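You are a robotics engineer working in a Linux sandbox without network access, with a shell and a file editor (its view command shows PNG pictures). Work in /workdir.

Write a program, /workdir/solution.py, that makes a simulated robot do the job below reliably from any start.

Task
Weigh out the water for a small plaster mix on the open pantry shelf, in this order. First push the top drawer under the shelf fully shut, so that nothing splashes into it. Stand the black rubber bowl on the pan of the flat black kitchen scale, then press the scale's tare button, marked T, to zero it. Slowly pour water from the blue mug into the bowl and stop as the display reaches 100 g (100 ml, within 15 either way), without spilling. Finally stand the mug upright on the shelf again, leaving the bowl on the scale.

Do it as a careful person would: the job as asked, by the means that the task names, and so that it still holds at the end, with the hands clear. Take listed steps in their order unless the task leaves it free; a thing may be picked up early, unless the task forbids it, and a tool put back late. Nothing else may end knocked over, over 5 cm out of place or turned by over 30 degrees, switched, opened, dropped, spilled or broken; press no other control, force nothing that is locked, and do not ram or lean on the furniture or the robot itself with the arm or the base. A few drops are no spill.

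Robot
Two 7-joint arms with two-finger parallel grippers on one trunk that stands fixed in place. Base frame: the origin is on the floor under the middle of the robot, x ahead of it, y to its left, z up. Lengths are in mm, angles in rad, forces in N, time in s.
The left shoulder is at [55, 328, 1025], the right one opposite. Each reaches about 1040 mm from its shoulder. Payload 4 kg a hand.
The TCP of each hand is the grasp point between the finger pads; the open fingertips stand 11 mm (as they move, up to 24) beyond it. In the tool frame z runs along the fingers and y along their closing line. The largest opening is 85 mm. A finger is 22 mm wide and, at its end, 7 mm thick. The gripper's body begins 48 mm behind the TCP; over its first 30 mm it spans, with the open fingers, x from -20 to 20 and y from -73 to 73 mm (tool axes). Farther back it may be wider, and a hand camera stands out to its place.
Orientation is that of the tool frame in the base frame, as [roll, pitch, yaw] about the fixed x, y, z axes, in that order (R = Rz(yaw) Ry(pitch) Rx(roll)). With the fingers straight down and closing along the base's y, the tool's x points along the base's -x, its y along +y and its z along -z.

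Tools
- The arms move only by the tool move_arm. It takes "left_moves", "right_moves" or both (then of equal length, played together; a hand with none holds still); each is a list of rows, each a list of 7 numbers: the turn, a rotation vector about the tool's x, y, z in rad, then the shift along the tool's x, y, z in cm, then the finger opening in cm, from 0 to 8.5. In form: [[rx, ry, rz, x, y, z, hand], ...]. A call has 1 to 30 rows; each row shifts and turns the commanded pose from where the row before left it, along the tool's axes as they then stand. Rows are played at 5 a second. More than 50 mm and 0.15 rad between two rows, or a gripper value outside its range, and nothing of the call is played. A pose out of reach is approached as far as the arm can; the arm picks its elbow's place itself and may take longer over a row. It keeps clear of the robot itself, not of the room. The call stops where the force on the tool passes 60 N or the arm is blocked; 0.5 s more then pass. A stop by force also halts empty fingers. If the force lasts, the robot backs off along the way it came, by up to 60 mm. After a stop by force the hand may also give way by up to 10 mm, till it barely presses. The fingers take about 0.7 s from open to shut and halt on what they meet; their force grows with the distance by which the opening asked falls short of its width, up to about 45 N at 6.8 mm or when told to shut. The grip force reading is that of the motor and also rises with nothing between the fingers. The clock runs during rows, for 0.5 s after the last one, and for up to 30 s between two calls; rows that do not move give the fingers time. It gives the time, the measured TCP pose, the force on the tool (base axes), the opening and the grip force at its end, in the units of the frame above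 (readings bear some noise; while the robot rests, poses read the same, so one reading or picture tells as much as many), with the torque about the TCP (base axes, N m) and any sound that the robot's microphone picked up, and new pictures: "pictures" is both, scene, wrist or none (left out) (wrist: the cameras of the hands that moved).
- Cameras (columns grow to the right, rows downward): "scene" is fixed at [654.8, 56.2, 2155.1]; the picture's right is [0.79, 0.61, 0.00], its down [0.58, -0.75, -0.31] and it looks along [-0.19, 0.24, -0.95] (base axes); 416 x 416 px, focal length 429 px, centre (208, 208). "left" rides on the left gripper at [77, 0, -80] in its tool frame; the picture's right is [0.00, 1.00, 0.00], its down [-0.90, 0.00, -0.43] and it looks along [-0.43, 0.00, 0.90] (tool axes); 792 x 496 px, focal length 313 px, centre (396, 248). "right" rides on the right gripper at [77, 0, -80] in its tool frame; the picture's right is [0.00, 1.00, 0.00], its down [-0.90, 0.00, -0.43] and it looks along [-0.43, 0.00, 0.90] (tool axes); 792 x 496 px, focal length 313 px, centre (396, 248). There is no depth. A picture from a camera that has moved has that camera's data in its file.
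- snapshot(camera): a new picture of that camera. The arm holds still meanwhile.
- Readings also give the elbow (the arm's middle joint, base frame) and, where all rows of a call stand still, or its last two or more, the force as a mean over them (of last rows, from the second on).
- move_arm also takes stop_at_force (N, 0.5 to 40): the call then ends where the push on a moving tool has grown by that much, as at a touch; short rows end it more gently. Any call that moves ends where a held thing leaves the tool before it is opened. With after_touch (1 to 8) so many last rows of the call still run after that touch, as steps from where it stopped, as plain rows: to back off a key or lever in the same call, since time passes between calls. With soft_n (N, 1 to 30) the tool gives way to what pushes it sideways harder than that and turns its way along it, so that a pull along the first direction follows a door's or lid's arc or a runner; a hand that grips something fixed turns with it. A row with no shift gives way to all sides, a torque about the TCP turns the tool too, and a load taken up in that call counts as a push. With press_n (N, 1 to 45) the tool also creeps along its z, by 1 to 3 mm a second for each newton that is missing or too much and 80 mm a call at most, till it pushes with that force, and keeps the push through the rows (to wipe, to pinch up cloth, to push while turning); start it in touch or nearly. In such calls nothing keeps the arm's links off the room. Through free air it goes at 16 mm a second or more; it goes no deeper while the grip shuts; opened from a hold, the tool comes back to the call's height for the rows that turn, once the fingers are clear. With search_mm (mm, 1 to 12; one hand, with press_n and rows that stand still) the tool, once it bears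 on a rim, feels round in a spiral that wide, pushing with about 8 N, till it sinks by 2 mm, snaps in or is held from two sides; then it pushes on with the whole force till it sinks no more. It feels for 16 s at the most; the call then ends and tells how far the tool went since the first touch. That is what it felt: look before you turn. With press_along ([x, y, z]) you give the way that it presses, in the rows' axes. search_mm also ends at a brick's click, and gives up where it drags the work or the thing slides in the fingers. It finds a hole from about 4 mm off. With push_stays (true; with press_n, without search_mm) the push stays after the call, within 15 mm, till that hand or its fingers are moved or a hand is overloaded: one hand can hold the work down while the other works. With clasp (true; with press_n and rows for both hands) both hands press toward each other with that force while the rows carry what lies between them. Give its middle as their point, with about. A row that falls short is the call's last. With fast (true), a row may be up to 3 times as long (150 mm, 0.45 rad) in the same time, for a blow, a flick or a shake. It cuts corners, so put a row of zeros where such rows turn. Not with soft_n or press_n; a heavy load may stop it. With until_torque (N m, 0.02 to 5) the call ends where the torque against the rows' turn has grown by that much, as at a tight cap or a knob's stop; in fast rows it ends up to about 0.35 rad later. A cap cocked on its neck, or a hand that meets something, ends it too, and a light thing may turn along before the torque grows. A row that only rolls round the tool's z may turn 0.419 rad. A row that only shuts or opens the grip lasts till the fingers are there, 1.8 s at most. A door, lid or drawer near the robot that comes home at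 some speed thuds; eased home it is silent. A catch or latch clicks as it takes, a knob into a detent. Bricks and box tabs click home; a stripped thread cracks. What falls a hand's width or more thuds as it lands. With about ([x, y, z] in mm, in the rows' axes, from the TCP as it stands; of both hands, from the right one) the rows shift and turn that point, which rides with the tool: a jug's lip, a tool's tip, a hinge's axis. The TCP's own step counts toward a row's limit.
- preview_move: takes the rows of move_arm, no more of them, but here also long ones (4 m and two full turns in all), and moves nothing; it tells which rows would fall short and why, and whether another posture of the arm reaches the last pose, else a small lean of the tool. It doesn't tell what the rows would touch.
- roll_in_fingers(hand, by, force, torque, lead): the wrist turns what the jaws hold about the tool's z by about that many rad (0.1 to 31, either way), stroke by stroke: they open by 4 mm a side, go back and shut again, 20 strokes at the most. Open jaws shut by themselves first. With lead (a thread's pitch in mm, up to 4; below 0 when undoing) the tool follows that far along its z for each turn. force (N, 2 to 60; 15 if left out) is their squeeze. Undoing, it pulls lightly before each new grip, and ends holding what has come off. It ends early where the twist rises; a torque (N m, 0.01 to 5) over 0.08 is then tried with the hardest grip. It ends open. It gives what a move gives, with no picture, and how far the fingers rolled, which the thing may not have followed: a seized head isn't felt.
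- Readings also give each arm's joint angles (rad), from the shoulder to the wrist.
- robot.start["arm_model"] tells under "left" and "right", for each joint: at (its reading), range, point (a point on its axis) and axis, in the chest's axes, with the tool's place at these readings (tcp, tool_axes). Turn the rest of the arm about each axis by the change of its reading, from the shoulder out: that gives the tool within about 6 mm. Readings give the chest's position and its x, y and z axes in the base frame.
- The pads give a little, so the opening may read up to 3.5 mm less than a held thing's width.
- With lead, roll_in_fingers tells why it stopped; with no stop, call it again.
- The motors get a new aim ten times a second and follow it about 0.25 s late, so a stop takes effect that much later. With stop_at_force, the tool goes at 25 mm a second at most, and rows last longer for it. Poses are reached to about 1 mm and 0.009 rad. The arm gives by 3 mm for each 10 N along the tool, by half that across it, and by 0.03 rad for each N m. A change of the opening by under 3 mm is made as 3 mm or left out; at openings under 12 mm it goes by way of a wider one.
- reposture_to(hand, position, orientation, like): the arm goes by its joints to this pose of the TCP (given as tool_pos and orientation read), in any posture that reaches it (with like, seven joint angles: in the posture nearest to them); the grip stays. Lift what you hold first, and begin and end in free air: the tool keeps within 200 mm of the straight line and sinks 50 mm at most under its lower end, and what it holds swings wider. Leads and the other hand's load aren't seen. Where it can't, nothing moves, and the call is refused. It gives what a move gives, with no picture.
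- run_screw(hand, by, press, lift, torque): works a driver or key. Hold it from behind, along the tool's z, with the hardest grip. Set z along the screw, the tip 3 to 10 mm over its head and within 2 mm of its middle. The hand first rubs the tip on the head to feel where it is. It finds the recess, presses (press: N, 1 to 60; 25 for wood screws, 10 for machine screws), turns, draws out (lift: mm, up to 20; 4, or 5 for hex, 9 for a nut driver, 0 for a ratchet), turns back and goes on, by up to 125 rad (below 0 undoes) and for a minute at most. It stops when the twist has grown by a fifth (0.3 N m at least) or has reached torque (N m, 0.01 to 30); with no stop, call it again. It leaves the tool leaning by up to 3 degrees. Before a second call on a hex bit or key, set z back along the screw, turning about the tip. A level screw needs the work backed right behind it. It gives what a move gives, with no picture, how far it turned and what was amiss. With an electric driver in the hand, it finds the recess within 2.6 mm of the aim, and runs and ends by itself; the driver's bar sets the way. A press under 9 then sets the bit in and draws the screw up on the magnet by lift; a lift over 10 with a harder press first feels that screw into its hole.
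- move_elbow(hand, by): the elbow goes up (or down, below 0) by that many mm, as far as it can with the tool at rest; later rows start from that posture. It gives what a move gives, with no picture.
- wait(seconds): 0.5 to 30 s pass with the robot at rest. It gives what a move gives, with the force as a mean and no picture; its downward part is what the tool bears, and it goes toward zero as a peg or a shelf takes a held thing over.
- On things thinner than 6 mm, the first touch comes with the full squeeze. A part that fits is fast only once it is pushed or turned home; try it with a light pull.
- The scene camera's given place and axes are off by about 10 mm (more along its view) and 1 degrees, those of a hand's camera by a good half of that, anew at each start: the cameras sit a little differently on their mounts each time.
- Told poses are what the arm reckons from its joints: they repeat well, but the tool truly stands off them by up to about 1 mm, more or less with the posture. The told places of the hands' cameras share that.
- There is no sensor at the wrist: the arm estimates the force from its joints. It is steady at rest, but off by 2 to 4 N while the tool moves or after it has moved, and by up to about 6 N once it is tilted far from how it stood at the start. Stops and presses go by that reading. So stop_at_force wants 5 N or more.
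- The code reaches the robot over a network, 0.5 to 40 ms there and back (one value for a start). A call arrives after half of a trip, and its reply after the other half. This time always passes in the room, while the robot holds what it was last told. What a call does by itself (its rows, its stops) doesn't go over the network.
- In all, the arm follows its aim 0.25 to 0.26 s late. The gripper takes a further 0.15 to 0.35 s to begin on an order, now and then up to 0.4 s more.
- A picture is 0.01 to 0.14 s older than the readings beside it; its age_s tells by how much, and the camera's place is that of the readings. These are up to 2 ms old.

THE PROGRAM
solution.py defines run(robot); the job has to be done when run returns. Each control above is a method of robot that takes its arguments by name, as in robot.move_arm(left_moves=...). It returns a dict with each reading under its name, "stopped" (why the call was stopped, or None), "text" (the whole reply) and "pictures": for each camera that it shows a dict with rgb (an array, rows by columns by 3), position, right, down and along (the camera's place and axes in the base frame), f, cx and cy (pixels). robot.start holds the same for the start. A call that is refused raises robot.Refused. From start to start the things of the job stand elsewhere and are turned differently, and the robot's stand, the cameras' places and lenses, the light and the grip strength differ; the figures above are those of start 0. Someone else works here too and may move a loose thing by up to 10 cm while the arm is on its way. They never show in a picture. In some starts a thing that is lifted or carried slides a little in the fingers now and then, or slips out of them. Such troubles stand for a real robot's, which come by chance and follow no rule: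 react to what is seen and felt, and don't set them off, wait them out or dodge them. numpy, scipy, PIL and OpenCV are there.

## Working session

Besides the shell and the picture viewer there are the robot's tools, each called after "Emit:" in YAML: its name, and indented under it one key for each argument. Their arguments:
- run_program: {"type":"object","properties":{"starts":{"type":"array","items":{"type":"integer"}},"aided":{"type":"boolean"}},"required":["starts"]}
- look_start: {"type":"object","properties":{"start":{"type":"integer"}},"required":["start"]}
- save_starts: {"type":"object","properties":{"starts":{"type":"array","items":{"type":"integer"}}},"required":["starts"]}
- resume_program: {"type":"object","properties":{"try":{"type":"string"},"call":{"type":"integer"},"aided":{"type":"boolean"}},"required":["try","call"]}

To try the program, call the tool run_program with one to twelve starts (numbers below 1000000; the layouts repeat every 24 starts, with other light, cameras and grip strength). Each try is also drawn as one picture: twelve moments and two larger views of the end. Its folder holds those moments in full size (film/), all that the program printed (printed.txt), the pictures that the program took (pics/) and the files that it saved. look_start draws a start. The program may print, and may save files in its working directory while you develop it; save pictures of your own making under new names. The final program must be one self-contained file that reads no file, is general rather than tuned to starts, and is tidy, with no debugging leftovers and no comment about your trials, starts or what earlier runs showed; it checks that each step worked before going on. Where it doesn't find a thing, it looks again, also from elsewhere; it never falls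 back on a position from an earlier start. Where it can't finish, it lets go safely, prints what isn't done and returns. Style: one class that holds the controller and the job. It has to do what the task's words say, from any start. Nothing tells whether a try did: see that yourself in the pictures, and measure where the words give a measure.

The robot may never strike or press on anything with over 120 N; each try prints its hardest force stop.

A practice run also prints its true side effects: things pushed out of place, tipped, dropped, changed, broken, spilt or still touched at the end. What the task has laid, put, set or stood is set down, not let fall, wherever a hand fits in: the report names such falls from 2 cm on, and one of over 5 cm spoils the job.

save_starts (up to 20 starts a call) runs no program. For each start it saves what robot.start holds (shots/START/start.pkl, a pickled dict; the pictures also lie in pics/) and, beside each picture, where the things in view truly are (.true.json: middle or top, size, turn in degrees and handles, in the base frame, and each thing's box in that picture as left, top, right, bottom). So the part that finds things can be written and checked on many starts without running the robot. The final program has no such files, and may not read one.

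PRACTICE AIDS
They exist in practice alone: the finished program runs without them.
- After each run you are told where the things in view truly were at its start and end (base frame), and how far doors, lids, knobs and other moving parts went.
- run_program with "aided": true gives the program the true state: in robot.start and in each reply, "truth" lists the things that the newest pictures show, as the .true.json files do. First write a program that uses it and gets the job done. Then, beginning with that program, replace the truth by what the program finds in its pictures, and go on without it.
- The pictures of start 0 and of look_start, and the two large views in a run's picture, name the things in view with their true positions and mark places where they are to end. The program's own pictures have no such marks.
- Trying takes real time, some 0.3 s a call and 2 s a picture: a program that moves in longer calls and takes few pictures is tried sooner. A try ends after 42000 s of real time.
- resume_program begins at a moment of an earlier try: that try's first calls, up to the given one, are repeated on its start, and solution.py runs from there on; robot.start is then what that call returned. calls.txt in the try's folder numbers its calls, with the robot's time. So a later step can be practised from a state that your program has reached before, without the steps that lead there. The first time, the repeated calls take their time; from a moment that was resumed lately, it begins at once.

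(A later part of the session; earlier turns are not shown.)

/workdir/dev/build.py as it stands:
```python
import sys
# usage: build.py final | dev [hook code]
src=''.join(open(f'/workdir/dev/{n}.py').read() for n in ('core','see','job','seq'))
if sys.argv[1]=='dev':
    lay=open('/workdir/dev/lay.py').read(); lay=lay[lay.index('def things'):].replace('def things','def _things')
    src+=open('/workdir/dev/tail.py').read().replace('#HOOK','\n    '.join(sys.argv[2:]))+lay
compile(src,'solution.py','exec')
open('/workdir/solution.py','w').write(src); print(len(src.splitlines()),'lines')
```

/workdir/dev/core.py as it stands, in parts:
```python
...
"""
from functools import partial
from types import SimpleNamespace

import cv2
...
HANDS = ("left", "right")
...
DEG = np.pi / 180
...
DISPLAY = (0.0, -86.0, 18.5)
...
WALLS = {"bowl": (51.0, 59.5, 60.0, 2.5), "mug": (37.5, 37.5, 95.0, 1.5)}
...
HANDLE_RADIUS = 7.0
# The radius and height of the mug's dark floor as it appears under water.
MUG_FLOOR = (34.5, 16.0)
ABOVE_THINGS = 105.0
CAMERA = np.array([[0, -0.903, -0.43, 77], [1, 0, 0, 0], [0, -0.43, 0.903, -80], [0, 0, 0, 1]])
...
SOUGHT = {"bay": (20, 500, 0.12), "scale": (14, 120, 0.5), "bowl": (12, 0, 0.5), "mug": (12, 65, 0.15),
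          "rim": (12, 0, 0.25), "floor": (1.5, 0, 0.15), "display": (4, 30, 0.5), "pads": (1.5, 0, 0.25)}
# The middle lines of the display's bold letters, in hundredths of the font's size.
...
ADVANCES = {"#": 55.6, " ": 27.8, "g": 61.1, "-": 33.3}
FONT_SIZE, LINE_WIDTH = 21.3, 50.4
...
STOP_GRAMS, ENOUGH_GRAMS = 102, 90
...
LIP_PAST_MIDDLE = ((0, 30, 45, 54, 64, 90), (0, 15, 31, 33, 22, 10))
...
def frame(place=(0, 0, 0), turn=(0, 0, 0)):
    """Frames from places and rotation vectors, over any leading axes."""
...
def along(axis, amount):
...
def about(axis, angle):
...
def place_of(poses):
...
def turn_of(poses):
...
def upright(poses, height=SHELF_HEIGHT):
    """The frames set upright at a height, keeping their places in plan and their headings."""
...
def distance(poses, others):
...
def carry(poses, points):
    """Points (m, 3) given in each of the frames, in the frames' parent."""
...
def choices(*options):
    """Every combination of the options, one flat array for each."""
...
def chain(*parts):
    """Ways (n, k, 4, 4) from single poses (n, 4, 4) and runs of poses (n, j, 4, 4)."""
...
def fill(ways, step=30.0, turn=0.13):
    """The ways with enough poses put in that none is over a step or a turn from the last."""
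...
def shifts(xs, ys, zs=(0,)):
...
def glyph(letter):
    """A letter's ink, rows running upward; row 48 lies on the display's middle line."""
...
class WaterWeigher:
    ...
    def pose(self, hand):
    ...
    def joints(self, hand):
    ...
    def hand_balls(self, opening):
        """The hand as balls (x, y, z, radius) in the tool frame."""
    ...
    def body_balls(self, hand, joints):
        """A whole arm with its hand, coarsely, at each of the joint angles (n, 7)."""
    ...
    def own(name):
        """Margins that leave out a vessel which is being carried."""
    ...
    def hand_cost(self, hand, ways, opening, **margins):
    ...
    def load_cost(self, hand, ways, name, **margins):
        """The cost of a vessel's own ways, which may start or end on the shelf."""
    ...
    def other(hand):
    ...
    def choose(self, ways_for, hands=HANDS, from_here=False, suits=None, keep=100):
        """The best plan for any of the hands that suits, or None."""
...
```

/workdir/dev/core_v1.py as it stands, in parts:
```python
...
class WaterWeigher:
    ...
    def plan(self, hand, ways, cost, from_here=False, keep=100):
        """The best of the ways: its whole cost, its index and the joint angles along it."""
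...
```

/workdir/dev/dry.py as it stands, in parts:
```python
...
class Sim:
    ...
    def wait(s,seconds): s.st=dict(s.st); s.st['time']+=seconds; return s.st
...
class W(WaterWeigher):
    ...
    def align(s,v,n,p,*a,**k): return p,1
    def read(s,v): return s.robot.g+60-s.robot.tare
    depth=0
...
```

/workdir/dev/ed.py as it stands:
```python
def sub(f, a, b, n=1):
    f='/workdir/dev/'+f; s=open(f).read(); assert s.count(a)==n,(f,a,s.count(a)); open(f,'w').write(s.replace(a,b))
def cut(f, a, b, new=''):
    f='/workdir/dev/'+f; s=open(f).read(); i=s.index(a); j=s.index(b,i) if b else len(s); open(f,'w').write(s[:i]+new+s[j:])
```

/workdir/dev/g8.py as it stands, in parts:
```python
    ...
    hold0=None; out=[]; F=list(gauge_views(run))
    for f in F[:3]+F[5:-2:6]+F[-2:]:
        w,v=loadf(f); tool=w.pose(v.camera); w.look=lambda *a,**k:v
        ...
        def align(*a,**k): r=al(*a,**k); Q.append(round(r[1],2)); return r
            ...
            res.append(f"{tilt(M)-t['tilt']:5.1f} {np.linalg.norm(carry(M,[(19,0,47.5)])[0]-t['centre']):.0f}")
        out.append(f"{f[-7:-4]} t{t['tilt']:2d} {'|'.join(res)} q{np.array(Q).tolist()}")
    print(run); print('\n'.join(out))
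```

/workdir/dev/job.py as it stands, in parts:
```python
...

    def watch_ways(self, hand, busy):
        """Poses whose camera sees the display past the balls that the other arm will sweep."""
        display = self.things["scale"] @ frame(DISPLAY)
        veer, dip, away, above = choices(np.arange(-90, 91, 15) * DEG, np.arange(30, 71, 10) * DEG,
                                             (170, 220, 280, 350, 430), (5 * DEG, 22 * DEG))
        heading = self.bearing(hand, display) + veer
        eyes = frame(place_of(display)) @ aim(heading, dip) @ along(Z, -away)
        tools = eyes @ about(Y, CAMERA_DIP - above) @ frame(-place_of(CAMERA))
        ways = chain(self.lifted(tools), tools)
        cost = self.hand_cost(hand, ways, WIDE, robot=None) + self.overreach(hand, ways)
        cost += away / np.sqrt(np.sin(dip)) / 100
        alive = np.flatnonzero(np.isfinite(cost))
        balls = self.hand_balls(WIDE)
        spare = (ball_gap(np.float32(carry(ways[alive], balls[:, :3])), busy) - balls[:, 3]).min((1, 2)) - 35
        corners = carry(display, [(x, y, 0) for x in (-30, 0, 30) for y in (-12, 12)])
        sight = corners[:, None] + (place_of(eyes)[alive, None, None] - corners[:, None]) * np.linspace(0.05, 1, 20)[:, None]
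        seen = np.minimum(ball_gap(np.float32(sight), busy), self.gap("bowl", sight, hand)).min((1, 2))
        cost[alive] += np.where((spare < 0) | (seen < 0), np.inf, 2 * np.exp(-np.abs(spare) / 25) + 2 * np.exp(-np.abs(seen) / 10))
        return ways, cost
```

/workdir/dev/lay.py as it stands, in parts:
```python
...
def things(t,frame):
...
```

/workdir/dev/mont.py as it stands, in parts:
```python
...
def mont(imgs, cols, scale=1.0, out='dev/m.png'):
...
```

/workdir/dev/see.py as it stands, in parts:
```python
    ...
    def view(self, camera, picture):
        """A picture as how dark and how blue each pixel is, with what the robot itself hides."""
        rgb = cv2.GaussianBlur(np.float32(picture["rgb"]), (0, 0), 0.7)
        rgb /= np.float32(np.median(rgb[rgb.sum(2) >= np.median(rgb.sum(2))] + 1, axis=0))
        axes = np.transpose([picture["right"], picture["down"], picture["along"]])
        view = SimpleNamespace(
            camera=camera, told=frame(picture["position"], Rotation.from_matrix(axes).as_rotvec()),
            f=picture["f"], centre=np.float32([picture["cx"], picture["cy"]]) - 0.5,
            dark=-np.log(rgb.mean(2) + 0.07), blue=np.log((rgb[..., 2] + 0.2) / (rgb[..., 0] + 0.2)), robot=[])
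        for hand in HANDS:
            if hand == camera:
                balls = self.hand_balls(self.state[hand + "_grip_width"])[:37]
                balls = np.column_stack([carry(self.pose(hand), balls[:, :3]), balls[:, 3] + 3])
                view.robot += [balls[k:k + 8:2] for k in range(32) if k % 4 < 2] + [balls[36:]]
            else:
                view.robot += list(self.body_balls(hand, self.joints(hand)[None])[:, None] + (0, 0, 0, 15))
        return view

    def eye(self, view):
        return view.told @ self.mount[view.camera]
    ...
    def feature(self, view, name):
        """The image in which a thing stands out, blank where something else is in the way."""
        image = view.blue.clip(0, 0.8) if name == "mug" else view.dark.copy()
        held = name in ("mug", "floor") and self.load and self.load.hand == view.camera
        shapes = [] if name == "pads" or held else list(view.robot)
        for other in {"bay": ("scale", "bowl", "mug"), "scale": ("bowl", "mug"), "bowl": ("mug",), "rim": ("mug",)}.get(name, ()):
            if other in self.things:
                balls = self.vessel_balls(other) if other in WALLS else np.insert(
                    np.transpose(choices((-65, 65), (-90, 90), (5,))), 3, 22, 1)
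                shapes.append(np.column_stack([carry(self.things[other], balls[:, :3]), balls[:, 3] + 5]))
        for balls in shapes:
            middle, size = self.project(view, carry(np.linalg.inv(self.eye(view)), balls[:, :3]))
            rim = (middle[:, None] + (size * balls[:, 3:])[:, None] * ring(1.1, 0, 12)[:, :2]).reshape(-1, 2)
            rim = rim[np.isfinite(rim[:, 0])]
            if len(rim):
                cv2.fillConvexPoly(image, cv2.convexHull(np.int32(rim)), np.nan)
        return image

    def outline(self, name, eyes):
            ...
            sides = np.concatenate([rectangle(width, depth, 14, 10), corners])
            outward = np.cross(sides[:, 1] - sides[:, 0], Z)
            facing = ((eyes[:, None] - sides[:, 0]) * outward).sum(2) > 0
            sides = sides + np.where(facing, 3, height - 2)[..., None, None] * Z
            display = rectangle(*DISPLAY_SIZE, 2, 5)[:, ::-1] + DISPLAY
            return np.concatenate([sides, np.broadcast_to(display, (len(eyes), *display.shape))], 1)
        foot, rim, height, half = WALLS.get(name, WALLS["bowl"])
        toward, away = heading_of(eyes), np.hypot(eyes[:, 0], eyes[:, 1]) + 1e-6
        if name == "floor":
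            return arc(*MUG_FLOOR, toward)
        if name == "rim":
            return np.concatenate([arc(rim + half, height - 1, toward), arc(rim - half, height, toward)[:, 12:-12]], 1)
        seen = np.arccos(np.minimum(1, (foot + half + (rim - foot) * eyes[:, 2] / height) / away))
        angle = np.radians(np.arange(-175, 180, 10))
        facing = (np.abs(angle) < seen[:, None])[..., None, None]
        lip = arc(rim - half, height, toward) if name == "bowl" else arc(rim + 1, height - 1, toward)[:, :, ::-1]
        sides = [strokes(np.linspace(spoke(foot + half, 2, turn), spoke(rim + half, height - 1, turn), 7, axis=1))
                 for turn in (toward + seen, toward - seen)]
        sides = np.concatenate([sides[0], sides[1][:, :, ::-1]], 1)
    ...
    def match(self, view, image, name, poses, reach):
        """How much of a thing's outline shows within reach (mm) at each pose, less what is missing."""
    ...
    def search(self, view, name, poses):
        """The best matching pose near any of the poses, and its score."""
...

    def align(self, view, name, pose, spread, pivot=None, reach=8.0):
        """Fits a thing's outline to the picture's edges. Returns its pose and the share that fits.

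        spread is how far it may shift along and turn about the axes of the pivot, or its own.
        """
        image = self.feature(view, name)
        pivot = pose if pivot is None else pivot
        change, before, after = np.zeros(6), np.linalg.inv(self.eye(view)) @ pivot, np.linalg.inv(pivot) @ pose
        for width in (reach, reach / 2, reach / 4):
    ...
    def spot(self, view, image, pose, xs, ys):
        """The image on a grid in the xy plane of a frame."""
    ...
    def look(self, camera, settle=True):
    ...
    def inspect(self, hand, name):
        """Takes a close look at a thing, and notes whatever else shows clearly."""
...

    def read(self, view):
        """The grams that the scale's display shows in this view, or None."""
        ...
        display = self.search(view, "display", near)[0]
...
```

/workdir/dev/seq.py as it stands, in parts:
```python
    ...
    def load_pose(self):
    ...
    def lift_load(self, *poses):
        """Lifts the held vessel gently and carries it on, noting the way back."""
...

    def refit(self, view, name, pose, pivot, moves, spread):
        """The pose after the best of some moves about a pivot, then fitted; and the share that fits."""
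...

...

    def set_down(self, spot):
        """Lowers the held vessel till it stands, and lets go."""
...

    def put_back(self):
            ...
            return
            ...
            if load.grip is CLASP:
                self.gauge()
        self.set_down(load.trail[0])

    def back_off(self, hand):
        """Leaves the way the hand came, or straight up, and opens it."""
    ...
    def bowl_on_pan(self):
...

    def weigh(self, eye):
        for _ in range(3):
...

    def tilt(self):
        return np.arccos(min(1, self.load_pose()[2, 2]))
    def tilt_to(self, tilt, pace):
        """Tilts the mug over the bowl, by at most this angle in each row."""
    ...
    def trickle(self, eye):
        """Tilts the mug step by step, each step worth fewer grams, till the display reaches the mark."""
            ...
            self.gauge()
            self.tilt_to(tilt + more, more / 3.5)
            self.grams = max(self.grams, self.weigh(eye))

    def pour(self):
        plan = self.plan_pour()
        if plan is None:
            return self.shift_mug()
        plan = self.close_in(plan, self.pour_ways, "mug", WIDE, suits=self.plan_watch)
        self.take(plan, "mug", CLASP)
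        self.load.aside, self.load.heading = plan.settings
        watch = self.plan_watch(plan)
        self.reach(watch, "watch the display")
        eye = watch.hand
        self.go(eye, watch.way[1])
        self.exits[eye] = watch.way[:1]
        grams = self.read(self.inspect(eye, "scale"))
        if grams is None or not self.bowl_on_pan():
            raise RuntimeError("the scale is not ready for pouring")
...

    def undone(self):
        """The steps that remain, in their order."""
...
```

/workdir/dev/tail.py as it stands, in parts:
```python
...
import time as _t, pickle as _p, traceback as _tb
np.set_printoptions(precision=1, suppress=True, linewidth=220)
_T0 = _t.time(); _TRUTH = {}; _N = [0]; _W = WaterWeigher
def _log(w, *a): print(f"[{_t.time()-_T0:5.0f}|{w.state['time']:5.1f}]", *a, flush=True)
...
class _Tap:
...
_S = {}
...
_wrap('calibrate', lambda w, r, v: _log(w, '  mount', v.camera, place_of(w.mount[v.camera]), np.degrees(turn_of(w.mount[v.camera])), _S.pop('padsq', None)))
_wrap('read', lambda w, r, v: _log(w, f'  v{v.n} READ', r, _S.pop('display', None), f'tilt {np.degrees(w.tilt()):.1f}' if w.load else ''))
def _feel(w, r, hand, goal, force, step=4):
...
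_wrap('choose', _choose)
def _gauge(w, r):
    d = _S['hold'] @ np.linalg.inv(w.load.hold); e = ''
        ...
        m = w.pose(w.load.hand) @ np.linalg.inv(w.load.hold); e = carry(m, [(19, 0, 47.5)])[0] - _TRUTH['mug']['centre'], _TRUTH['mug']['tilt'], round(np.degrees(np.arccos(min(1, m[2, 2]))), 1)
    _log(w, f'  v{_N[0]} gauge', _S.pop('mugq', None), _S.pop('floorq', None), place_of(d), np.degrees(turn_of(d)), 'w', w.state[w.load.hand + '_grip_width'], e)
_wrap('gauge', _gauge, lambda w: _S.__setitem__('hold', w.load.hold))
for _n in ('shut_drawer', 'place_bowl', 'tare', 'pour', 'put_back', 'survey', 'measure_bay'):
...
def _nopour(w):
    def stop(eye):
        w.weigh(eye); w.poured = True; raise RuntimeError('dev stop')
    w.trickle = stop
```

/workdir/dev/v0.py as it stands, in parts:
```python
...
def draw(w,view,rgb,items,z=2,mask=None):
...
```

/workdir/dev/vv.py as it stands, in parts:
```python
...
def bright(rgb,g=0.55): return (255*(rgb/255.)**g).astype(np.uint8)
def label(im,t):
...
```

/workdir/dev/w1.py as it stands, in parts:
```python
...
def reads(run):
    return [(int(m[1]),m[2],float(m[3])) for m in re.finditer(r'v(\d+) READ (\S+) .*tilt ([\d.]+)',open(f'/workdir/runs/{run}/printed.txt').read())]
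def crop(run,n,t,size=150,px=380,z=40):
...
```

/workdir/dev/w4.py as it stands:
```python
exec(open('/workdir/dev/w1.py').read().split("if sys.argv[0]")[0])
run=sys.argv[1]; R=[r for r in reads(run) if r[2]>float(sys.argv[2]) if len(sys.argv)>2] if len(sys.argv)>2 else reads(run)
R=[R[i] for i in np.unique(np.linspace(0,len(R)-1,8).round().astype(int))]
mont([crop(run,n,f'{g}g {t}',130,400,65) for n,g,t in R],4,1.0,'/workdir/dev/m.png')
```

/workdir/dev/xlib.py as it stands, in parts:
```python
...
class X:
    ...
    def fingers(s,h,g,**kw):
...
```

```bash
cd /workdir; python3 - <<'EOF'
exec(open('/workdir/dev/ed.py').read())
cut('seq.py','    def refit(self','    def set_down','''    def nudge(self, view, name, pose, pivot, moves):
        """The pose after the move about a pivot that best matches the picture; small moves are preferred."""
        poses = pivot @ moves @ np.linalg.inv(pivot) @ pose
        return poses[np.argmax(self.match(view, self.feature(view, name), name, poses, 1.5) - distance(poses, pose) / 100)]

    def gauge(self):
        """Sees how the mug lies in the fingers: its place by its rim and, unless it is tipped, its lean by its floor."""
        load = self.load
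        tool, slides = self.pose(load.hand), np.arange(-14, 15, 2)
        view = self.look(load.hand, settle=False)
        mug = self.nudge(view, "mug", tool @ np.linalg.inv(load.hold), tool, shifts(slides, [0], slides))
        mug, share = self.align(view, "mug", mug, (4, 2, 4, 0, 0, 0), tool, reach=4)
        if self.tilt() < 15 * DEG:
            mouth = frame(carry(mug, [Z * WALLS["mug"][2]])[0], turn_of(tool))
            mug = self.nudge(view, "floor", mug, mouth, about(Y, np.arange(-24, 25) * DEG))
        if share > 0.15:
            load.hold = np.linalg.inv(mug) @ tool

''')
sub('core.py','MUG_FLOOR = (34.5, 16.0)','MUG_FLOOR = (34.5, 15.0)')
sub('g8.py','F[:3]+F[5:-2:6]+F[-2:]','F[:3]+F[-2:]')
sub('g8.py',' q{np.array(Q).tolist()}','')
EOF
python3 dev/g8.py 013_start7 013_start9 013_start4 013_start5 013_start23 013_start11 013_start0 013_start8 013_start1 013_start10 013_start13 | pr -4 -t -w 170
```

```text
013_start7				  068 t 3  -2.4 5| -1.5 6| -2.1 5	    054 t 0   0.1 3|  0.5 3|  1.1 3	      036 t 1  12.0 9| 12.0 9| 12.0 9
021 t 0	  4.2 5|  4.5 5|  3.6 5		  013_start5				    055 t 1  -0.0 2| -0.6 2| -0.8 2	      037 t12	9.2 9|	9.2 9|	9.2 9
022 t 3	 -2.6 3| -2.3 4| -1.7 3		  021 t 0   4.1 4|  3.9 6|  4.8 4	    013_start0				      066 t 1  11.6 10| 11.6 10| 11.6 10
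023 t15	 -2.4 3| -2.4 3| -2.4 3		  022 t 1   0.7 2|  2.4 2|  2.9 3	    021 t 0   0.2 3|  0.8 3|  0.4 4	      067 t 1	0.2 2|	0.7 2| 10.3 15
052 t 3	 -0.3 2| -0.8 2|  0.1 1		  023 t11  -0.7 2| -2.7 5|  6.4 6	    022 t 1   0.5 3|  0.5 3| -0.1 2	      013_start10
053 t 3	 -0.4 2| -0.4 1|  0.0 2		  060 t 1  -0.0 2| -0.2 2|  0.7 2	    023 t12   1.6 4|  1.6 4|  1.6 4	      037 t 0	3.9 5|	4.7 4|	4.2 4
013_start9				  061 t 1  -0.7 2| -0.8 1| -0.4 3	    054 t 0   0.9 2|  1.8 2|  1.8 2	      038 t 0	1.9 3|	4.2 3|	3.8 4
027 t 1	 -0.8 5|  0.6 5| -0.2 5		  013_start23				    055 t 0   0.4 3|  1.2 3|  2.6 4	      039 t12  -1.3 3|	4.3 5| -1.3 3
028 t 1	 -0.7 5|  1.3 5|  0.5 4		  021 t 0   0.1 3|  1.5 3|  0.1 3	    013_start8				      070 t 1	0.6 3| -0.1 3|	0.5 3
029 t13	 -0.2 5| -1.0 5| -1.0 5		  022 t 0   0.7 2|  0.3 2|  0.6 3	    021 t 0   0.2 3|  3.1 2|  1.8 2	      071 t 0	0.4 2|	1.4 3|	0.5 1
099 t11	 -1.0 6| -1.6 7|  1.1 6		  023 t14   3.2 3|  3.2 3|  3.2 3	    022 t 0   0.3 4|  1.3 5|  2.3 3	      013_start13
100 t11	 -1.0 6| -0.2 6|  0.2 6		  052 t 3  -1.1 4| -1.2 4| -1.7 4	    023 t12  -0.8 3|  0.1 4| -0.8 3	      022 t 0	2.9 2|	4.3 3|	2.7 2
013_start4				  053 t 3  -1.0 3| -1.3 3| -0.8 4	    058 t 1  -0.7 4|  0.1 5|  0.4 5	      023 t 1	1.5 3|	1.5 3|	2.2 3
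033 t 0	  0.1 3|  2.5 2|  0.8 3		  013_start11				    059 t 2  -1.9 5|  3.9 1| -1.2 5	      024 t13  -1.2 2| -1.2 2| -1.2 2
034 t 0	  0.2 3|  2.0 2|  2.0 4		  021 t 0   0.3 2|  3.8 3|  0.4 1	    013_start1				      055 t 0	0.5 2|	0.5 2|	0.9 3
035 t12	 -0.1 4| -0.1 4| -0.1 4		  022 t 0   1.5 2|  0.7 3|  1.6 2	    035 t 0   6.2 7| 10.6 9|  6.6 7	      056 t 2  -0.4 2| -0.6 3| -1.1 2
067 t 3	 -2.2 5| -2.4 6| -2.0 6		  023 t12  -0.0 1| -0.0 1| -0.0 1
```

```bash
cd /workdir; cat > /tmp/t.py <<'EOF'
exec(open('/workdir/dev/vv.py').read().split("if __name__")[0])
ims=[]
for run,n in (('013_start1',35),('013_start1',66),('013_start10',37),('013_start7',21),('013_start5',21),('013_start13',22)):
    w,v=load(run,n); M=w.pose(v.camera)@np.linalg.inv(w.load.hold)
    print(run,place_of(np.linalg.inv(M)@w.eye(v)))
    ims.append(label(draw(w,v,bright(v.rgb,.8),[('mug',M),('floor',M)],2)[260:,400:1200],f'{run}:{n}'))
mont(ims,3,0.65,'/workdir/dev/m.png')
EOF
python3 /tmp/t.py
```

```text
013_start1 [-69.   -2.3 138.3]
013_start1 [-66.2  -3.2 137.2]
013_start10 [-20.9 -43.3 145.1]
013_start7 [-38.8  14.2 141.7]
013_start5 [-27.8 -47.4 153.7]
013_start13 [-30.6 -31.3 145.8]
```

View /workdir/dev/m.png

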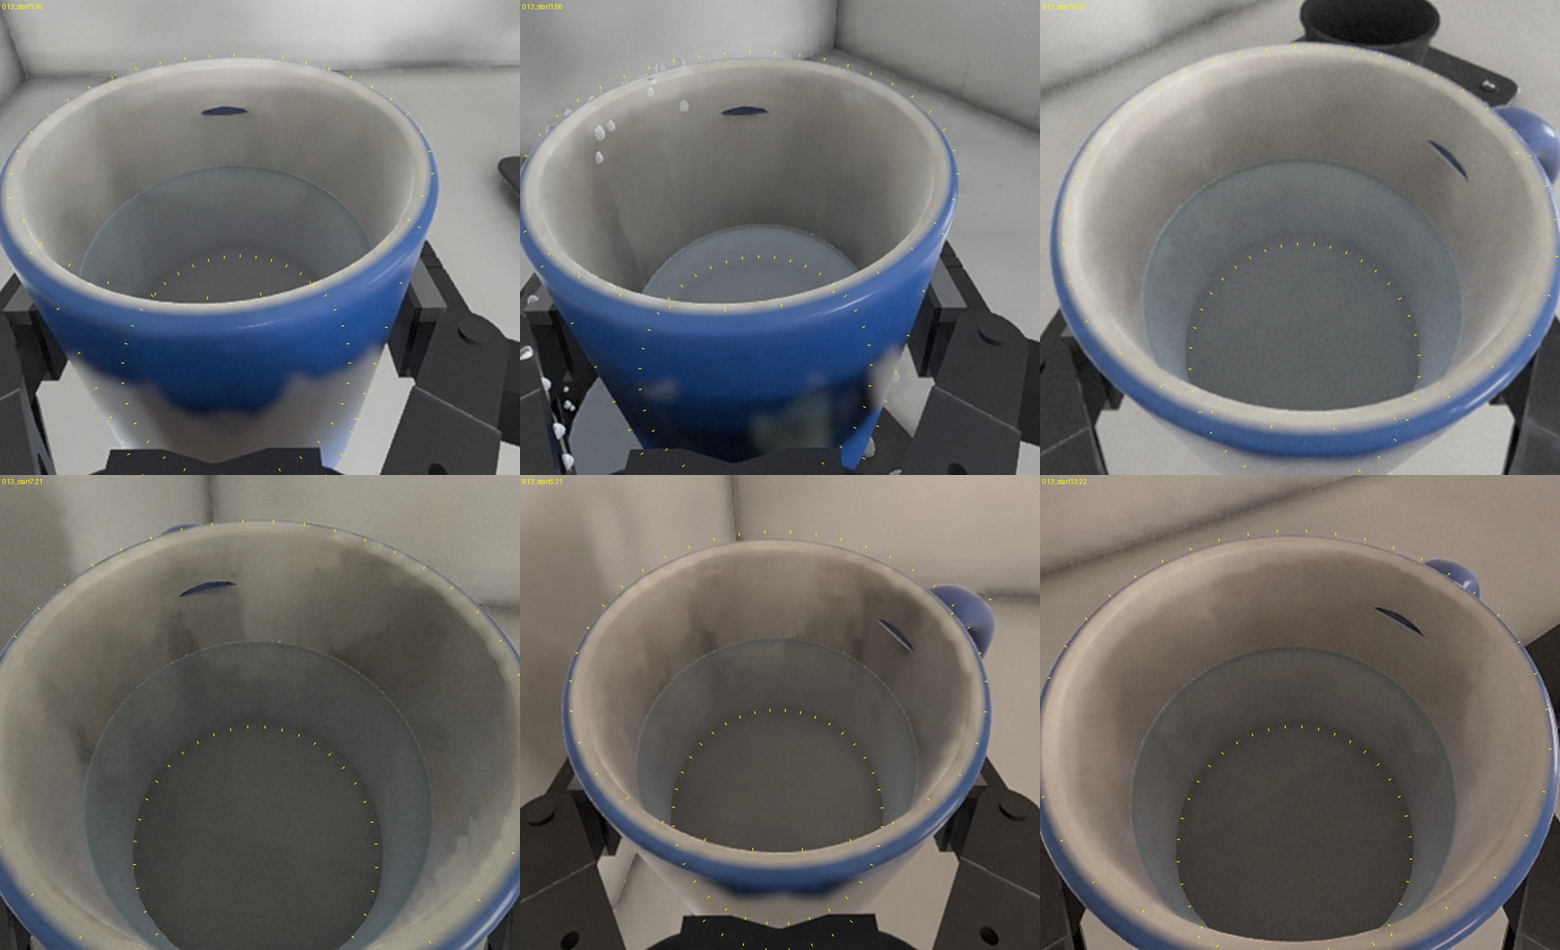

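```bash
cd /workdir; python3 - <<'EOF'
exec(open('/workdir/dev/ed.py').read())
sub('core.py','''"floor": (1.5, 0, 0.15), ''','')
cut('core.py','# The radius and height of the mug','ABOVE_THINGS')
cut('see.py','''        if name == "floor":''','''        if name == "rim":''')
sub('see.py','''        held = name in ("mug", "floor") and self.load''','''        held = name == "mug" and self.load''')
cut('see.py','''        for hand in HANDS:
            if hand == camera:''','''        return view

    def eye''','''        for hand in HANDS:
            balls = self.hand_balls(self.state[hand + "_grip_width"])
            balls = np.column_stack([carry(self.pose(hand), balls[:, :3]), balls[:, 3] + (20 if camera == "scene" else 3)])
            view.robot += [balls[k:k + 8:2] for k in range(32) if k % 4 < 2] + [balls[36:37 if hand == camera else 39]]
            if hand != camera:
                view.robot += [balls[k:k + 2] for k in range(39, len(balls) - 1)]
                view.robot += list(self.body_balls(hand, self.joints(hand)[None])[:7, None] + (0, 0, 0, 15))
''')
cut('seq.py','    def gauge(self','    def set_down','''    def gauge(self, side_view=None):
        """Sees how the mug lies in the fingers: its place from the hand that holds it, its lean from the side."""
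        load = self.load
        tool, slides = self.pose(load.hand), np.arange(-14, 15, 2)
        view = self.look(load.hand, settle=False)
        mug = self.nudge(view, tool @ np.linalg.inv(load.hold), tool, shifts(slides, [0], slides))
        mug, share = self.align(view, "mug", mug, (4, 2, 4, 0, 0, 0), tool, reach=4)
        if side_view:
            mouth = frame(carry(mug, [Z * WALLS["mug"][2]])[0], turn_of(tool))
            mug = self.nudge(side_view, mug, mouth, about(Y, np.arange(-20, 21) * DEG))
        if share > 0.15:
            load.hold = np.linalg.inv(mug) @ tool

''')
cut('seq.py','    def nudge(self','    def gauge','''    def nudge(self, view, mug, pivot, moves):
        """The mug after the move about a pivot that best matches the picture; small moves are preferred."""
        poses = pivot @ moves @ np.linalg.inv(pivot) @ mug
        return poses[np.argmax(self.match(view, self.feature(view, "mug"), "mug", poses, 1.5) - distance(poses, mug) / 200)]

''')
sub('tail.py','def _gauge(w, r)','def _gauge(w, r, *a)')
sub('tail.py',"lambda w: _S.__setitem__('hold'","lambda w, *a: _S.__setitem__('hold'")
sub('tail.py'," _S.pop('floorq', None),","")
EOF
cat > /tmp/t.py <<'EOF'
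exec(open('/workdir/dev/vv.py').read().split("if __name__")[0])
ims=[]
for run,n in (('019_start7',1),('020_start7',1),('020_start7',3),('013_start0',38),('013_start11',38),('013_start9',60),('013_start23',44),('013_start4',50)):
    w,v=load(run,n); tool=w.pose(w.load.hand); M=tool@np.linalg.inv(w.load.hold)
    mouth=frame(carry(M,[Z*95])[0],turn_of(tool)); P=mouth@about(Y,np.arange(-20,21,2)*DEG)@np.linalg.inv(mouth)@M
    print(run,n,(w.match(v,w.feature(v,'mug'),'mug',P,1.5)*100).round().astype(int))
    ims.append(label(draw(w,v,bright(v.rgb,.8),[('mug',M)],2,'mug')[:600,400:1200],f'{run}:{n}'))
mont(ims,4,0.5,'/workdir/dev/m.png')
EOF
python3 /tmp/t.py
```

```text
019_start7 1 [ 10  12  14  18  21  24  29  33  35  31  26  24  22  21  18  12   8  -5 -13 -13 -13]
020_start7 1 [-18 -21 -28 -32 -28 -28 -28 -27 -24 -19 -16 -11  -8  -9 -12 -16 -18 -21 -21 -20 -23]
020_start7 3 [-17 -17 -18 -19 -21 -21 -18 -19 -11  -8  -7  -3  -2  -3  -8 -13 -15 -17 -21 -22 -20]
013_start0 38 [0 0 0 0 0 0 0 0 0 0 0 0 0 0 0 0 0 0 0 0 0]
013_start11 38 [0 0 0 0 0 0 0 0 0 0 0 0 0 0 0 0 0 0 0 0 0]
013_start9 60 [ 0  0  0  0  0  0  0  0  2  2  2  6  9 14 16  6 -2 -3 -3 -4 -4]
013_start23 44 [0 0 0 0 0 0 0 0 0 0 0 0 0 0 0 0 0 0 0 0 0]
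013_start4 50 [ 0 -1 -1  1  0  0 -1 -2 -3 -5 -6 -7  0  3  4  2 -2 -3 -4 -7 -8]
```

View /workdir/dev/m.png

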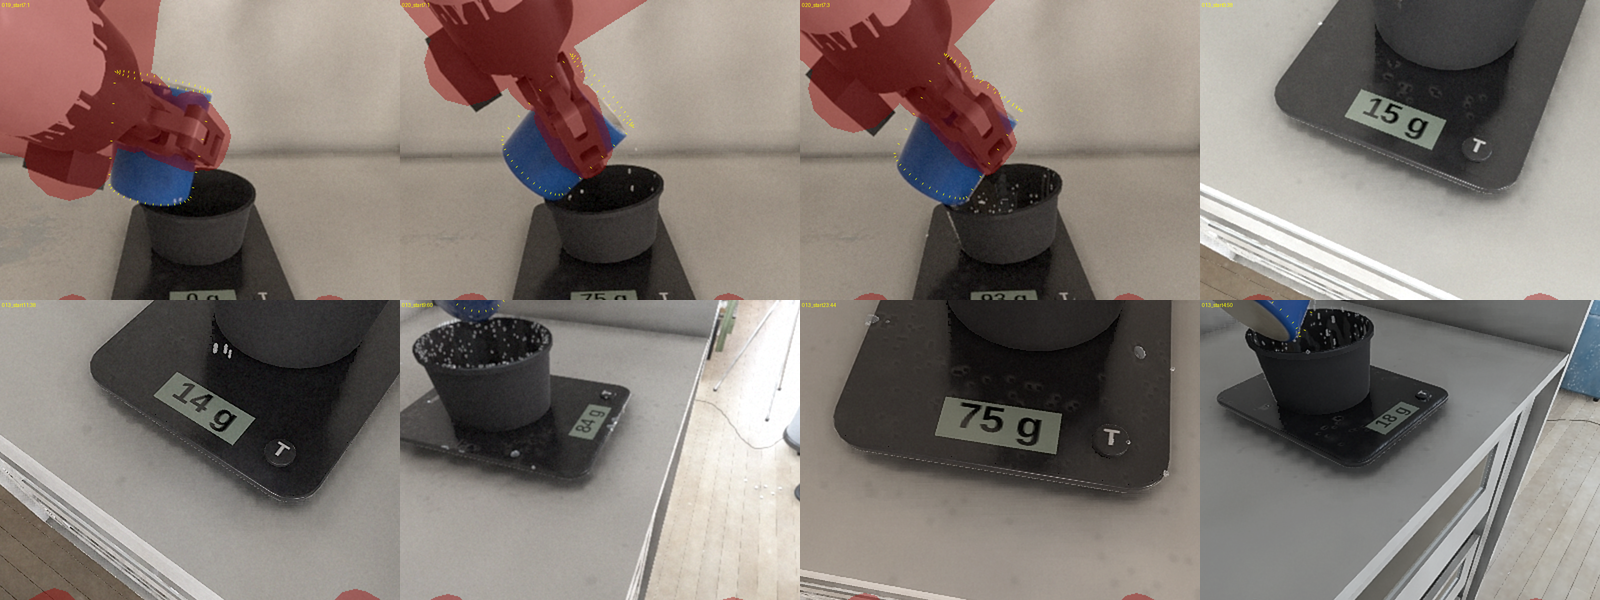

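```bash
cd /workdir; cat > /tmp/t.py <<'EOF'
exec(open('/workdir/dev/vv.py').read().split("if __name__")[0])
ims=[]
for run,n in (('013_start4',62),('013_start4',64),('013_start4',66),('013_start4',72),('013_start9',60),('013_start9',95),('013_start8',54),('013_start10',66)):
    w,v=load(run,n)
    near = w.things["scale"] @ frame(DISPLAY) @ shifts(*[np.arange(-12, 13, 4)] * 2)
    d = w.align(v,"display",w.search(v,"display",near)[0],(5, 5, 3, .02, .02, .05), reach=3)[0]
    c=np.nan_to_num(w.spot(v,v.dark,d,np.arange(-36,36,.2),np.arange(16,-16,-.2))); c=255*(c.max()-c)/(c.max()-c.min()+1e-9)
    ims.append(label(np.uint8(np.dstack([c]*3)),f'{run}:{n} {w.read(v)}'))
mont(ims,4,1,'/workdir/dev/m.png')
EOF
python3 /tmp/t.py
```

```text
(no output)
```

View /workdir/dev/m.png

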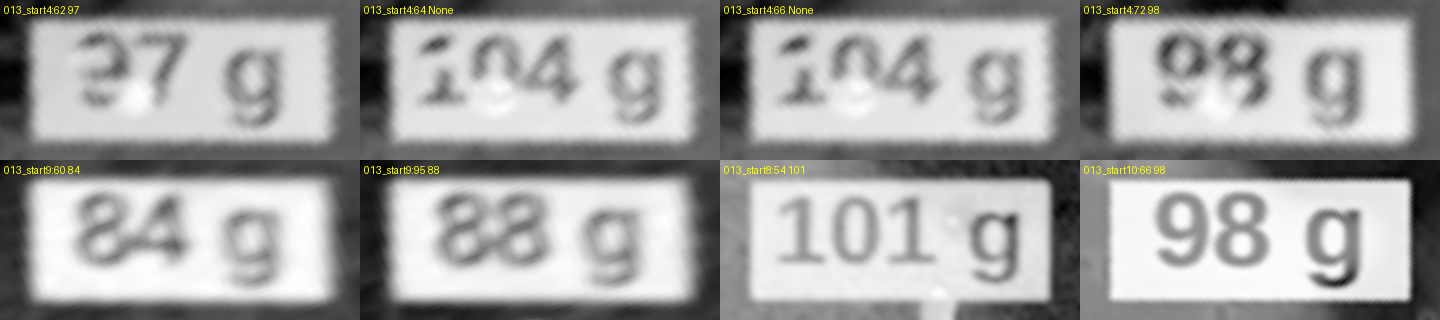

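```bash
cd /workdir; python3 - <<'EOF'
exec(open('/workdir/dev/ed.py').read())
sub('core.py','from functools import partial\n','from functools import partial\nfrom itertools import product\n')
cut('see.py','    def read(self, view):',None,'''    def read(self, view, likely=0):
        """The grams that the scale's display shows, or None. In doubt it takes the figure nearer the likely one."""
        near = self.things["scale"] @ frame(DISPLAY) @ shifts(*[np.arange(-12, 13, 4)] * 2)
        display = self.search(view, "display", near)[0]
        display = self.align(view, "display", display, (5, 5, 3, .02, .02, .05), reach=3)[0]
        readings = [(0.55, None)]
        for layout in ("# g", "## g", "### g", "-# g", "-## g"):
            advances = np.array([ADVANCES[kind] for kind in layout])
            size = min(FONT_SIZE / 100, LINE_WIDTH / advances.sum())
            cells = []
            for kind, left, advance in zip(layout, np.cumsum(advances) - advances - advances.sum() / 2, advances):
                if kind != " ":
                    xs, ys = size * (left + np.arange(-4, advance + 2)), size * np.arange(-49, 53)
                    cell = np.nan_to_num(self.spot(view, view.dark, display, xs, ys))
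                    cells.append([(cv2.matchTemplate(cell, glyph(letter), cv2.TM_CCOEFF_NORMED).max(), letter)
                                  for letter in ("0123456789" if kind == "#" else kind)])
            for letters in product(*cells):
                scores, text = zip(*letters)
                grams = int("".join(text[:-1]))
                fit = (min(scores) + sum(scores) / len(scores)) / 2
                readings.append((fit - min(abs(grams - likely) / 500, 0.08), grams))
        return max(readings, key=lambda reading: reading[0])[1]
''')
sub('tail.py',"lambda w, r, v: _log(w, f'  v{v.n} READ'","lambda w, r, v, *a: _log(w, f'  v{v.n} READ'")
sub('dry.py',"def read(s,v)","def read(s,v,*a)")
sub('dry.py',"    def align(s","    def nudge(s,v,m,*a): return m\n    def align(s")
sub('seq.py','distance(poses, mug) / 200','distance(poses, mug) / 130')
EOF
cat > /tmp/t.py <<'EOF'
exec(open('/workdir/dev/vv.py').read().split("if __name__")[0].replace("np.set_printoptions","np.set_printoptions"))
import re,builtins
best=[]
def max(*a,**k):
    if 'key' in k and isinstance(a[0],list) and a[0][0][1] is None: best[:]=sorted(a[0][1:],key=lambda r:-r[0])[:2]
    return builtins.max(*a,**k)
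n=0; low=[]
for d in sorted(glob.glob('/workdir/runs/013_*')):
    last=0
    for m in re.finditer(r'v(\d+) READ (\S+)',open(d+'/printed.txt').read()):
        w,v=load(d.split('/')[-1],int(m[1]))
        if m[2]=='None' and w.tilt()<.1: continue
        r=w.read(v,last+(12 if last else 0)); n+=1
        if str(r)!=m[2] or best[0][0]<.65 or best[0][0]-best[1][0]<.02: print(d[-8:],m[1],m[2],r,[(round(float(a),2),b) for a,b in best])
        if r is not None: last=r
print(n)
# no display there
w,v=load('013_start0',38)
for dx in (-70,70,140): w.things['scale']=w.things['scale']@along(Y,dx); print(w.read(v,20),best[0])
EOF
python3 /tmp/t.py
```

```text
3_start4 64 None 104 [(0.7, 104), (0.63, 108)]
3_start4 65 None 104 [(0.69, 104), (0.61, 194)]
3_start4 66 None 104 [(0.69, 104), (0.61, 108)]
3_start4 72 98 98 [(0.75, 98), (0.75, 99)]
3_start8 52 95 95 [(0.83, 95), (0.81, 96)]
229
None (np.float32(0.14415672), 20)
15 (np.float32(0.8945373), 15)
None (np.float32(0.0), 20)
```

```bash
cd /workdir; python3 - <<'EOF'
exec(open('/workdir/dev/ed.py').read())
sub('job.py','''    def watch_ways(self, hand, busy):
        """Poses whose camera sees the display past the balls that the other arm will sweep."""''','''    def carry_ways(self, hand, goal):
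        """Ways that carry the held mug low as far as they can, and only then rise to a pose over the bowl."""
        rise = along(Z, goal[2, 3] - self.load_pose()[2, 3])
        highs = fill(np.array([[rise @ self.load_pose(), goal]]), 20)[0]
        load = chain(np.tile(self.load_pose(), (len(highs), 1, 1)), np.linalg.inv(rise) @ highs, highs,
                     np.tile(goal, (len(highs), 1, 1)))
        cost = self.hand_cost(hand, load @ self.load.hold, 78, **self.own("mug"), walls=4, shelf=2)
        cost += self.load_cost(hand, load, "mug", bowl=6, walls=0) + distance(highs, goal) / 30
        return load @ self.load.hold, cost

    def watch_ways(self, hand, busy):
        """Poses whose camera sees the display past the balls that the other arm will sweep, and the mug above it."""''')
sub('job.py','''        veer, dip, away, above = choices(np.arange(-90, 91, 15) * DEG, np.arange(30, 71, 10) * DEG,
                                             (170, 220, 280, 350, 430), (5 * DEG, 22 * DEG))''','''        veer, dip, away, above = choices(np.arange(-90, 91, 15) * DEG, np.arange(30, 71, 10) * DEG,
                                         (190, 230, 280, 350, 430), np.array([-14, -4, 6, 20]) * DEG)''')
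sub('job.py','''        cost += away / np.sqrt(np.sin(dip)) / 100
''','''        mug = carry(np.linalg.inv(tools @ CAMERA), carry(self.things["bowl"], [Z * 115]))[:, 0]
        cost += away / np.sqrt(np.sin(dip)) / 100 + np.clip(np.arctan2(-mug[:, 1], mug[:, 2]) / DEG - 27, 0, 20) / 6
''')
cut('seq.py','    def weigh(self','    def tilt(self)','''    def weigh(self, eye, likely):
        """Reads the display, and follows the mug if it has slid in the fingers."""
        for _ in range(3):
            view = self.look(eye, settle=False)
            grams = self.read(view, likely)
            if grams is not None:
                self.gauge(view)
                return grams
        raise RuntimeError("the display can't be read")

''')
sub('seq.py','''            self.gauge()
            self.tilt_to(tilt + more, more / 3.5)
            self.grams = max(self.grams, self.weigh(eye))
''','''            self.tilt_to(tilt + more, more / 3.5)
            self.grams = max(self.grams, self.weigh(eye, self.grams + more * grams_per_rad * (self.grams > 0)))

    def bring_over(self, plan):
        """Carries the mug from the shelf to just above where the plan begins to tilt it."""
        home = self.load.trail[0]
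        goal = along(Z, 15) @ plan.way[4] @ np.linalg.inv(plan.way[2]) @ home
        self.lift_load(along(Z, 15) @ home)
        self.gauge()
        low = self.choose(partial(self.carry_ways, goal=goal), [plan.hand], from_here=True)
        poses = low.way[1:] @ np.linalg.inv(self.load.hold) if low else [upright(home, goal[2, 3]), goal]
        for pose in poses:
            self.lift_load(pose)
            self.gauge()
''')
cut('seq.py','''        grams = self.read(self.inspect(eye, "scale"))
        if grams is None or''','    def undone','''        grams = self.read(self.inspect(eye, "scale"), self.grams)
        if grams is None or not self.bowl_on_pan():
            raise RuntimeError("the scale is not ready for pouring")
        if grams and not self.grams:
            self.tared = False
            raise RuntimeError("the scale is not zeroed")
        self.grams = grams
        if self.grams < ENOUGH_GRAMS:
            self.bring_over(plan)
            self.gauge(self.look(eye, settle=False))
            self.tilt_to(12 * DEG, 2 * DEG)
        while self.grams < ENOUGH_GRAMS:
            self.trickle(eye)
            self.tilt_to(self.tilt() - 14 * DEG, 2 * DEG)
            self.state = self.robot.wait(seconds=2)
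            self.grams = self.weigh(eye, self.grams)
        self.poured = True

''')
sub('tail.py','def stop(eye):\n        w.weigh(eye);','def stop(eye):\n        w.weigh(eye, 0);')
EOF
cat > dev/x1.py <<'EOF'
def _bench(w, lip=None, step=3.0, rows=4, start=40, stop=98, dwell=0, every=1):
    global LIP_PAST_MIDDLE
    if lip: LIP_PAST_MIDDLE=lip
    hand=w.load.hand; eye=w.other(hand)
    w.gauge(); w.weigh(eye,0); w.look('scene')
    w.tilt_to(start*DEG, 2*DEG); g=w.weigh(eye,0)
    while g<stop and w.tilt()<75*DEG:
        w.tilt_to(w.tilt()+step*DEG, step*DEG/(rows-.5))
        if dwell: w.state=w.robot.wait(seconds=dwell)
        g=max(g,w.weigh(eye,g))
    w.tilt_to(w.tilt()-14*DEG, 2*DEG); w.state=w.robot.wait(seconds=1); w.weigh(eye,g); w.look('scene')
EOF
python3 dev/bench.py 019_start7 1 x1.py "step=2.7,start=40,stop=92"
```

```text
1464 lines
```

Emit:
resume_program:
  try: "019_start7"
  call: 132
  aided: true

```text
start 7: the program ran to its end; ended at 273 s after 39 calls; force stops 0; side effects: mug tipped; mug is still touched; picture: runs/021_start7/film.png
truly, at the start (base frame, mm): top pantry drawer middle [718.0, 65.0, 805.0], slid to 100.0 (shut 0.0, open 430.0); rubber bowl middle [603.0, -293.0, 1064.0], turned -119.0 degrees; kitchen scale pan top [728.0, 46.0, 1052.0], turned -90.0 degrees; mug middle [796.0, 497.0, 1081.0], turned 32.0 degrees; pantry shelf top [796.0, 79.0, 1034.0], turned -90.0 degrees
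truly, at the end (base frame, mm): top pantry drawer middle [818.0, 65.0, 805.0], slid to -0.0 (shut 0.0, open 430.0); rubber bowl middle [727.0, 33.0, 1082.0], turned -66.0 degrees; kitchen scale tare button middle [624.0, -9.0, 1053.0], slid to -0.0 (shut 0.0, open 2.0); mug middle [746.0, 69.0, 1167.0], turned -25.0 degrees; pantry shelf top [796.0, 79.0, 1034.0], turned -90.0 degrees; kitchen scale middle [710.0, 46.0, 1043.0], turned -90.0 degrees
truly, parts that move: top pantry drawer slides from 0 (shut) to 430 (open) mm: 100 at the start, -0 to 100 on the way, -0 at the end; kitchen scale tare button slides from 0 (shut) to 2 (open) mm: -0 at the start, -0 to -0 on the way, -0 at the end
[    2|248.4]   v1 gauge 0.61 [ 1.  -0.2 -7.8] [-0. -0. -0.] w 76.5 (array([ 0.3, -0.7,  1.3]), 11, np.float64(12.1))
[    3|248.4]   v2 READ 193 (1.0,) tilt 12.1
[    4|248.4]   v3 gauge 0.63 [ 3.1 -1.1  0.1] [-0.7 -1.9 -0. ] w 76.5 (array([ 1.8, -1.5,  1.6]), 11, np.float64(10.7))
[  113|252.5]   v5 READ 0 (1.0,) tilt 40.0
[  122|252.5]   v6 gauge 0.72 [ 0.9 -0.   0.1] [-0.3 -0.9 -0. ] w 76.5 (array([ 1.4, -2.1,  1.1]), 40, np.float64(38.7))
[  169|254.2]   v7 READ 0 (1.0,) tilt 41.9
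[  176|254.2]   v8 gauge 0.67 [-0.3 -0.5  0.1] [ 0.  0. -0.] w 76.5 (array([ 0.3, -1.6,  1.4]), 43, np.float64(41.7))
[  220|255.8]   v9 READ 0 (1.0,) tilt 44.6
[  229|255.8]   v10 gauge 0.58 [ 1.6 -0.6  0.2] [-0.3 -0.9 -0. ] w 76.5 (array([ 0.6, -2.3,  0.7]), 46, np.float64(43.4))
[  289|257.5]   v11 READ 5 (1.0,) tilt 46.6
[  300|257.5]   v12 gauge 0.61 [-0.3  0.6 -0.6] [-0. -0. -0.] w 76.5 (array([ 1.3, -2.2, -0.1]), 49, np.float64(46.2))
[  392|259.1]   v13 READ 27 (0.98,) tilt 49.3
[  407|259.1]   v14 gauge 0.64 [-0.1  0.   0.3] [ 0. -0.  0.] w 76.5 (array([ 0.5, -2.3,  0.6]), 51, np.float64(49.1))
[  509|260.7]   v15 READ 38 (0.97,) tilt 52.0
[  523|260.7]   v16 gauge 0.58 [ 0.7 -0.7 -0.5] [0. 0. 0.] w 76.5 (array([ 0. , -2.5,  0.5]), 54, np.float64(52.0))
[  641|262.3]   v17 READ 56 (0.98,) tilt 54.7
[  658|262.3]   v18 gauge 0.64 [-0.8  0.9  0.4] [ 0. -0.  0.] w 76.5 (array([ 0.3, -1.9, -0.5]), 57, np.float64(54.5))
[  774|263.9]   v19 READ 70 (0.97,) tilt 57.4
[  791|263.9]   v20 gauge 0.67 [ 0.4 -0.5  0.1] [ 0.  0. -0.] w 76.5 (array([-0.3, -1.9, -0.6]), 59, np.float64(57.1))
[  915|265.5]   v21 READ 85 (0.97,) tilt 60.1
[  930|265.5]   v22 gauge 0.61 [-0.1  0.2 -0.4] [-0.  0. -0.] w 76.5 (array([ 0.1, -1.4, -0.6]), 62, np.float64(60.0))
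[ 1069|267.4]   v23 READ 102 (1.0,) tilt 62.8
[ 1087|267.4]   v24 gauge 0.67 [-0.  -0.2  0.9] [-0.  0.  0.] w 76.5 (array([-0.2, -1.3, -1.2]), 65, np.float64(62.6))
[ 1384|273.1]   v25 READ 102 (1.0,) tilt 48.8
[ 1386|273.1]   v26 gauge 0.64 [ 0.1 -0.1 -0.6] [ 0.  0. -0.] w 76.5 (array([ 1.1, -2.1, -0.1]), 51, np.float64(48.9))
```

```bash
cd /workdir; python3 dev/w4.py 021_start7 46
```

```text
(no output)
```

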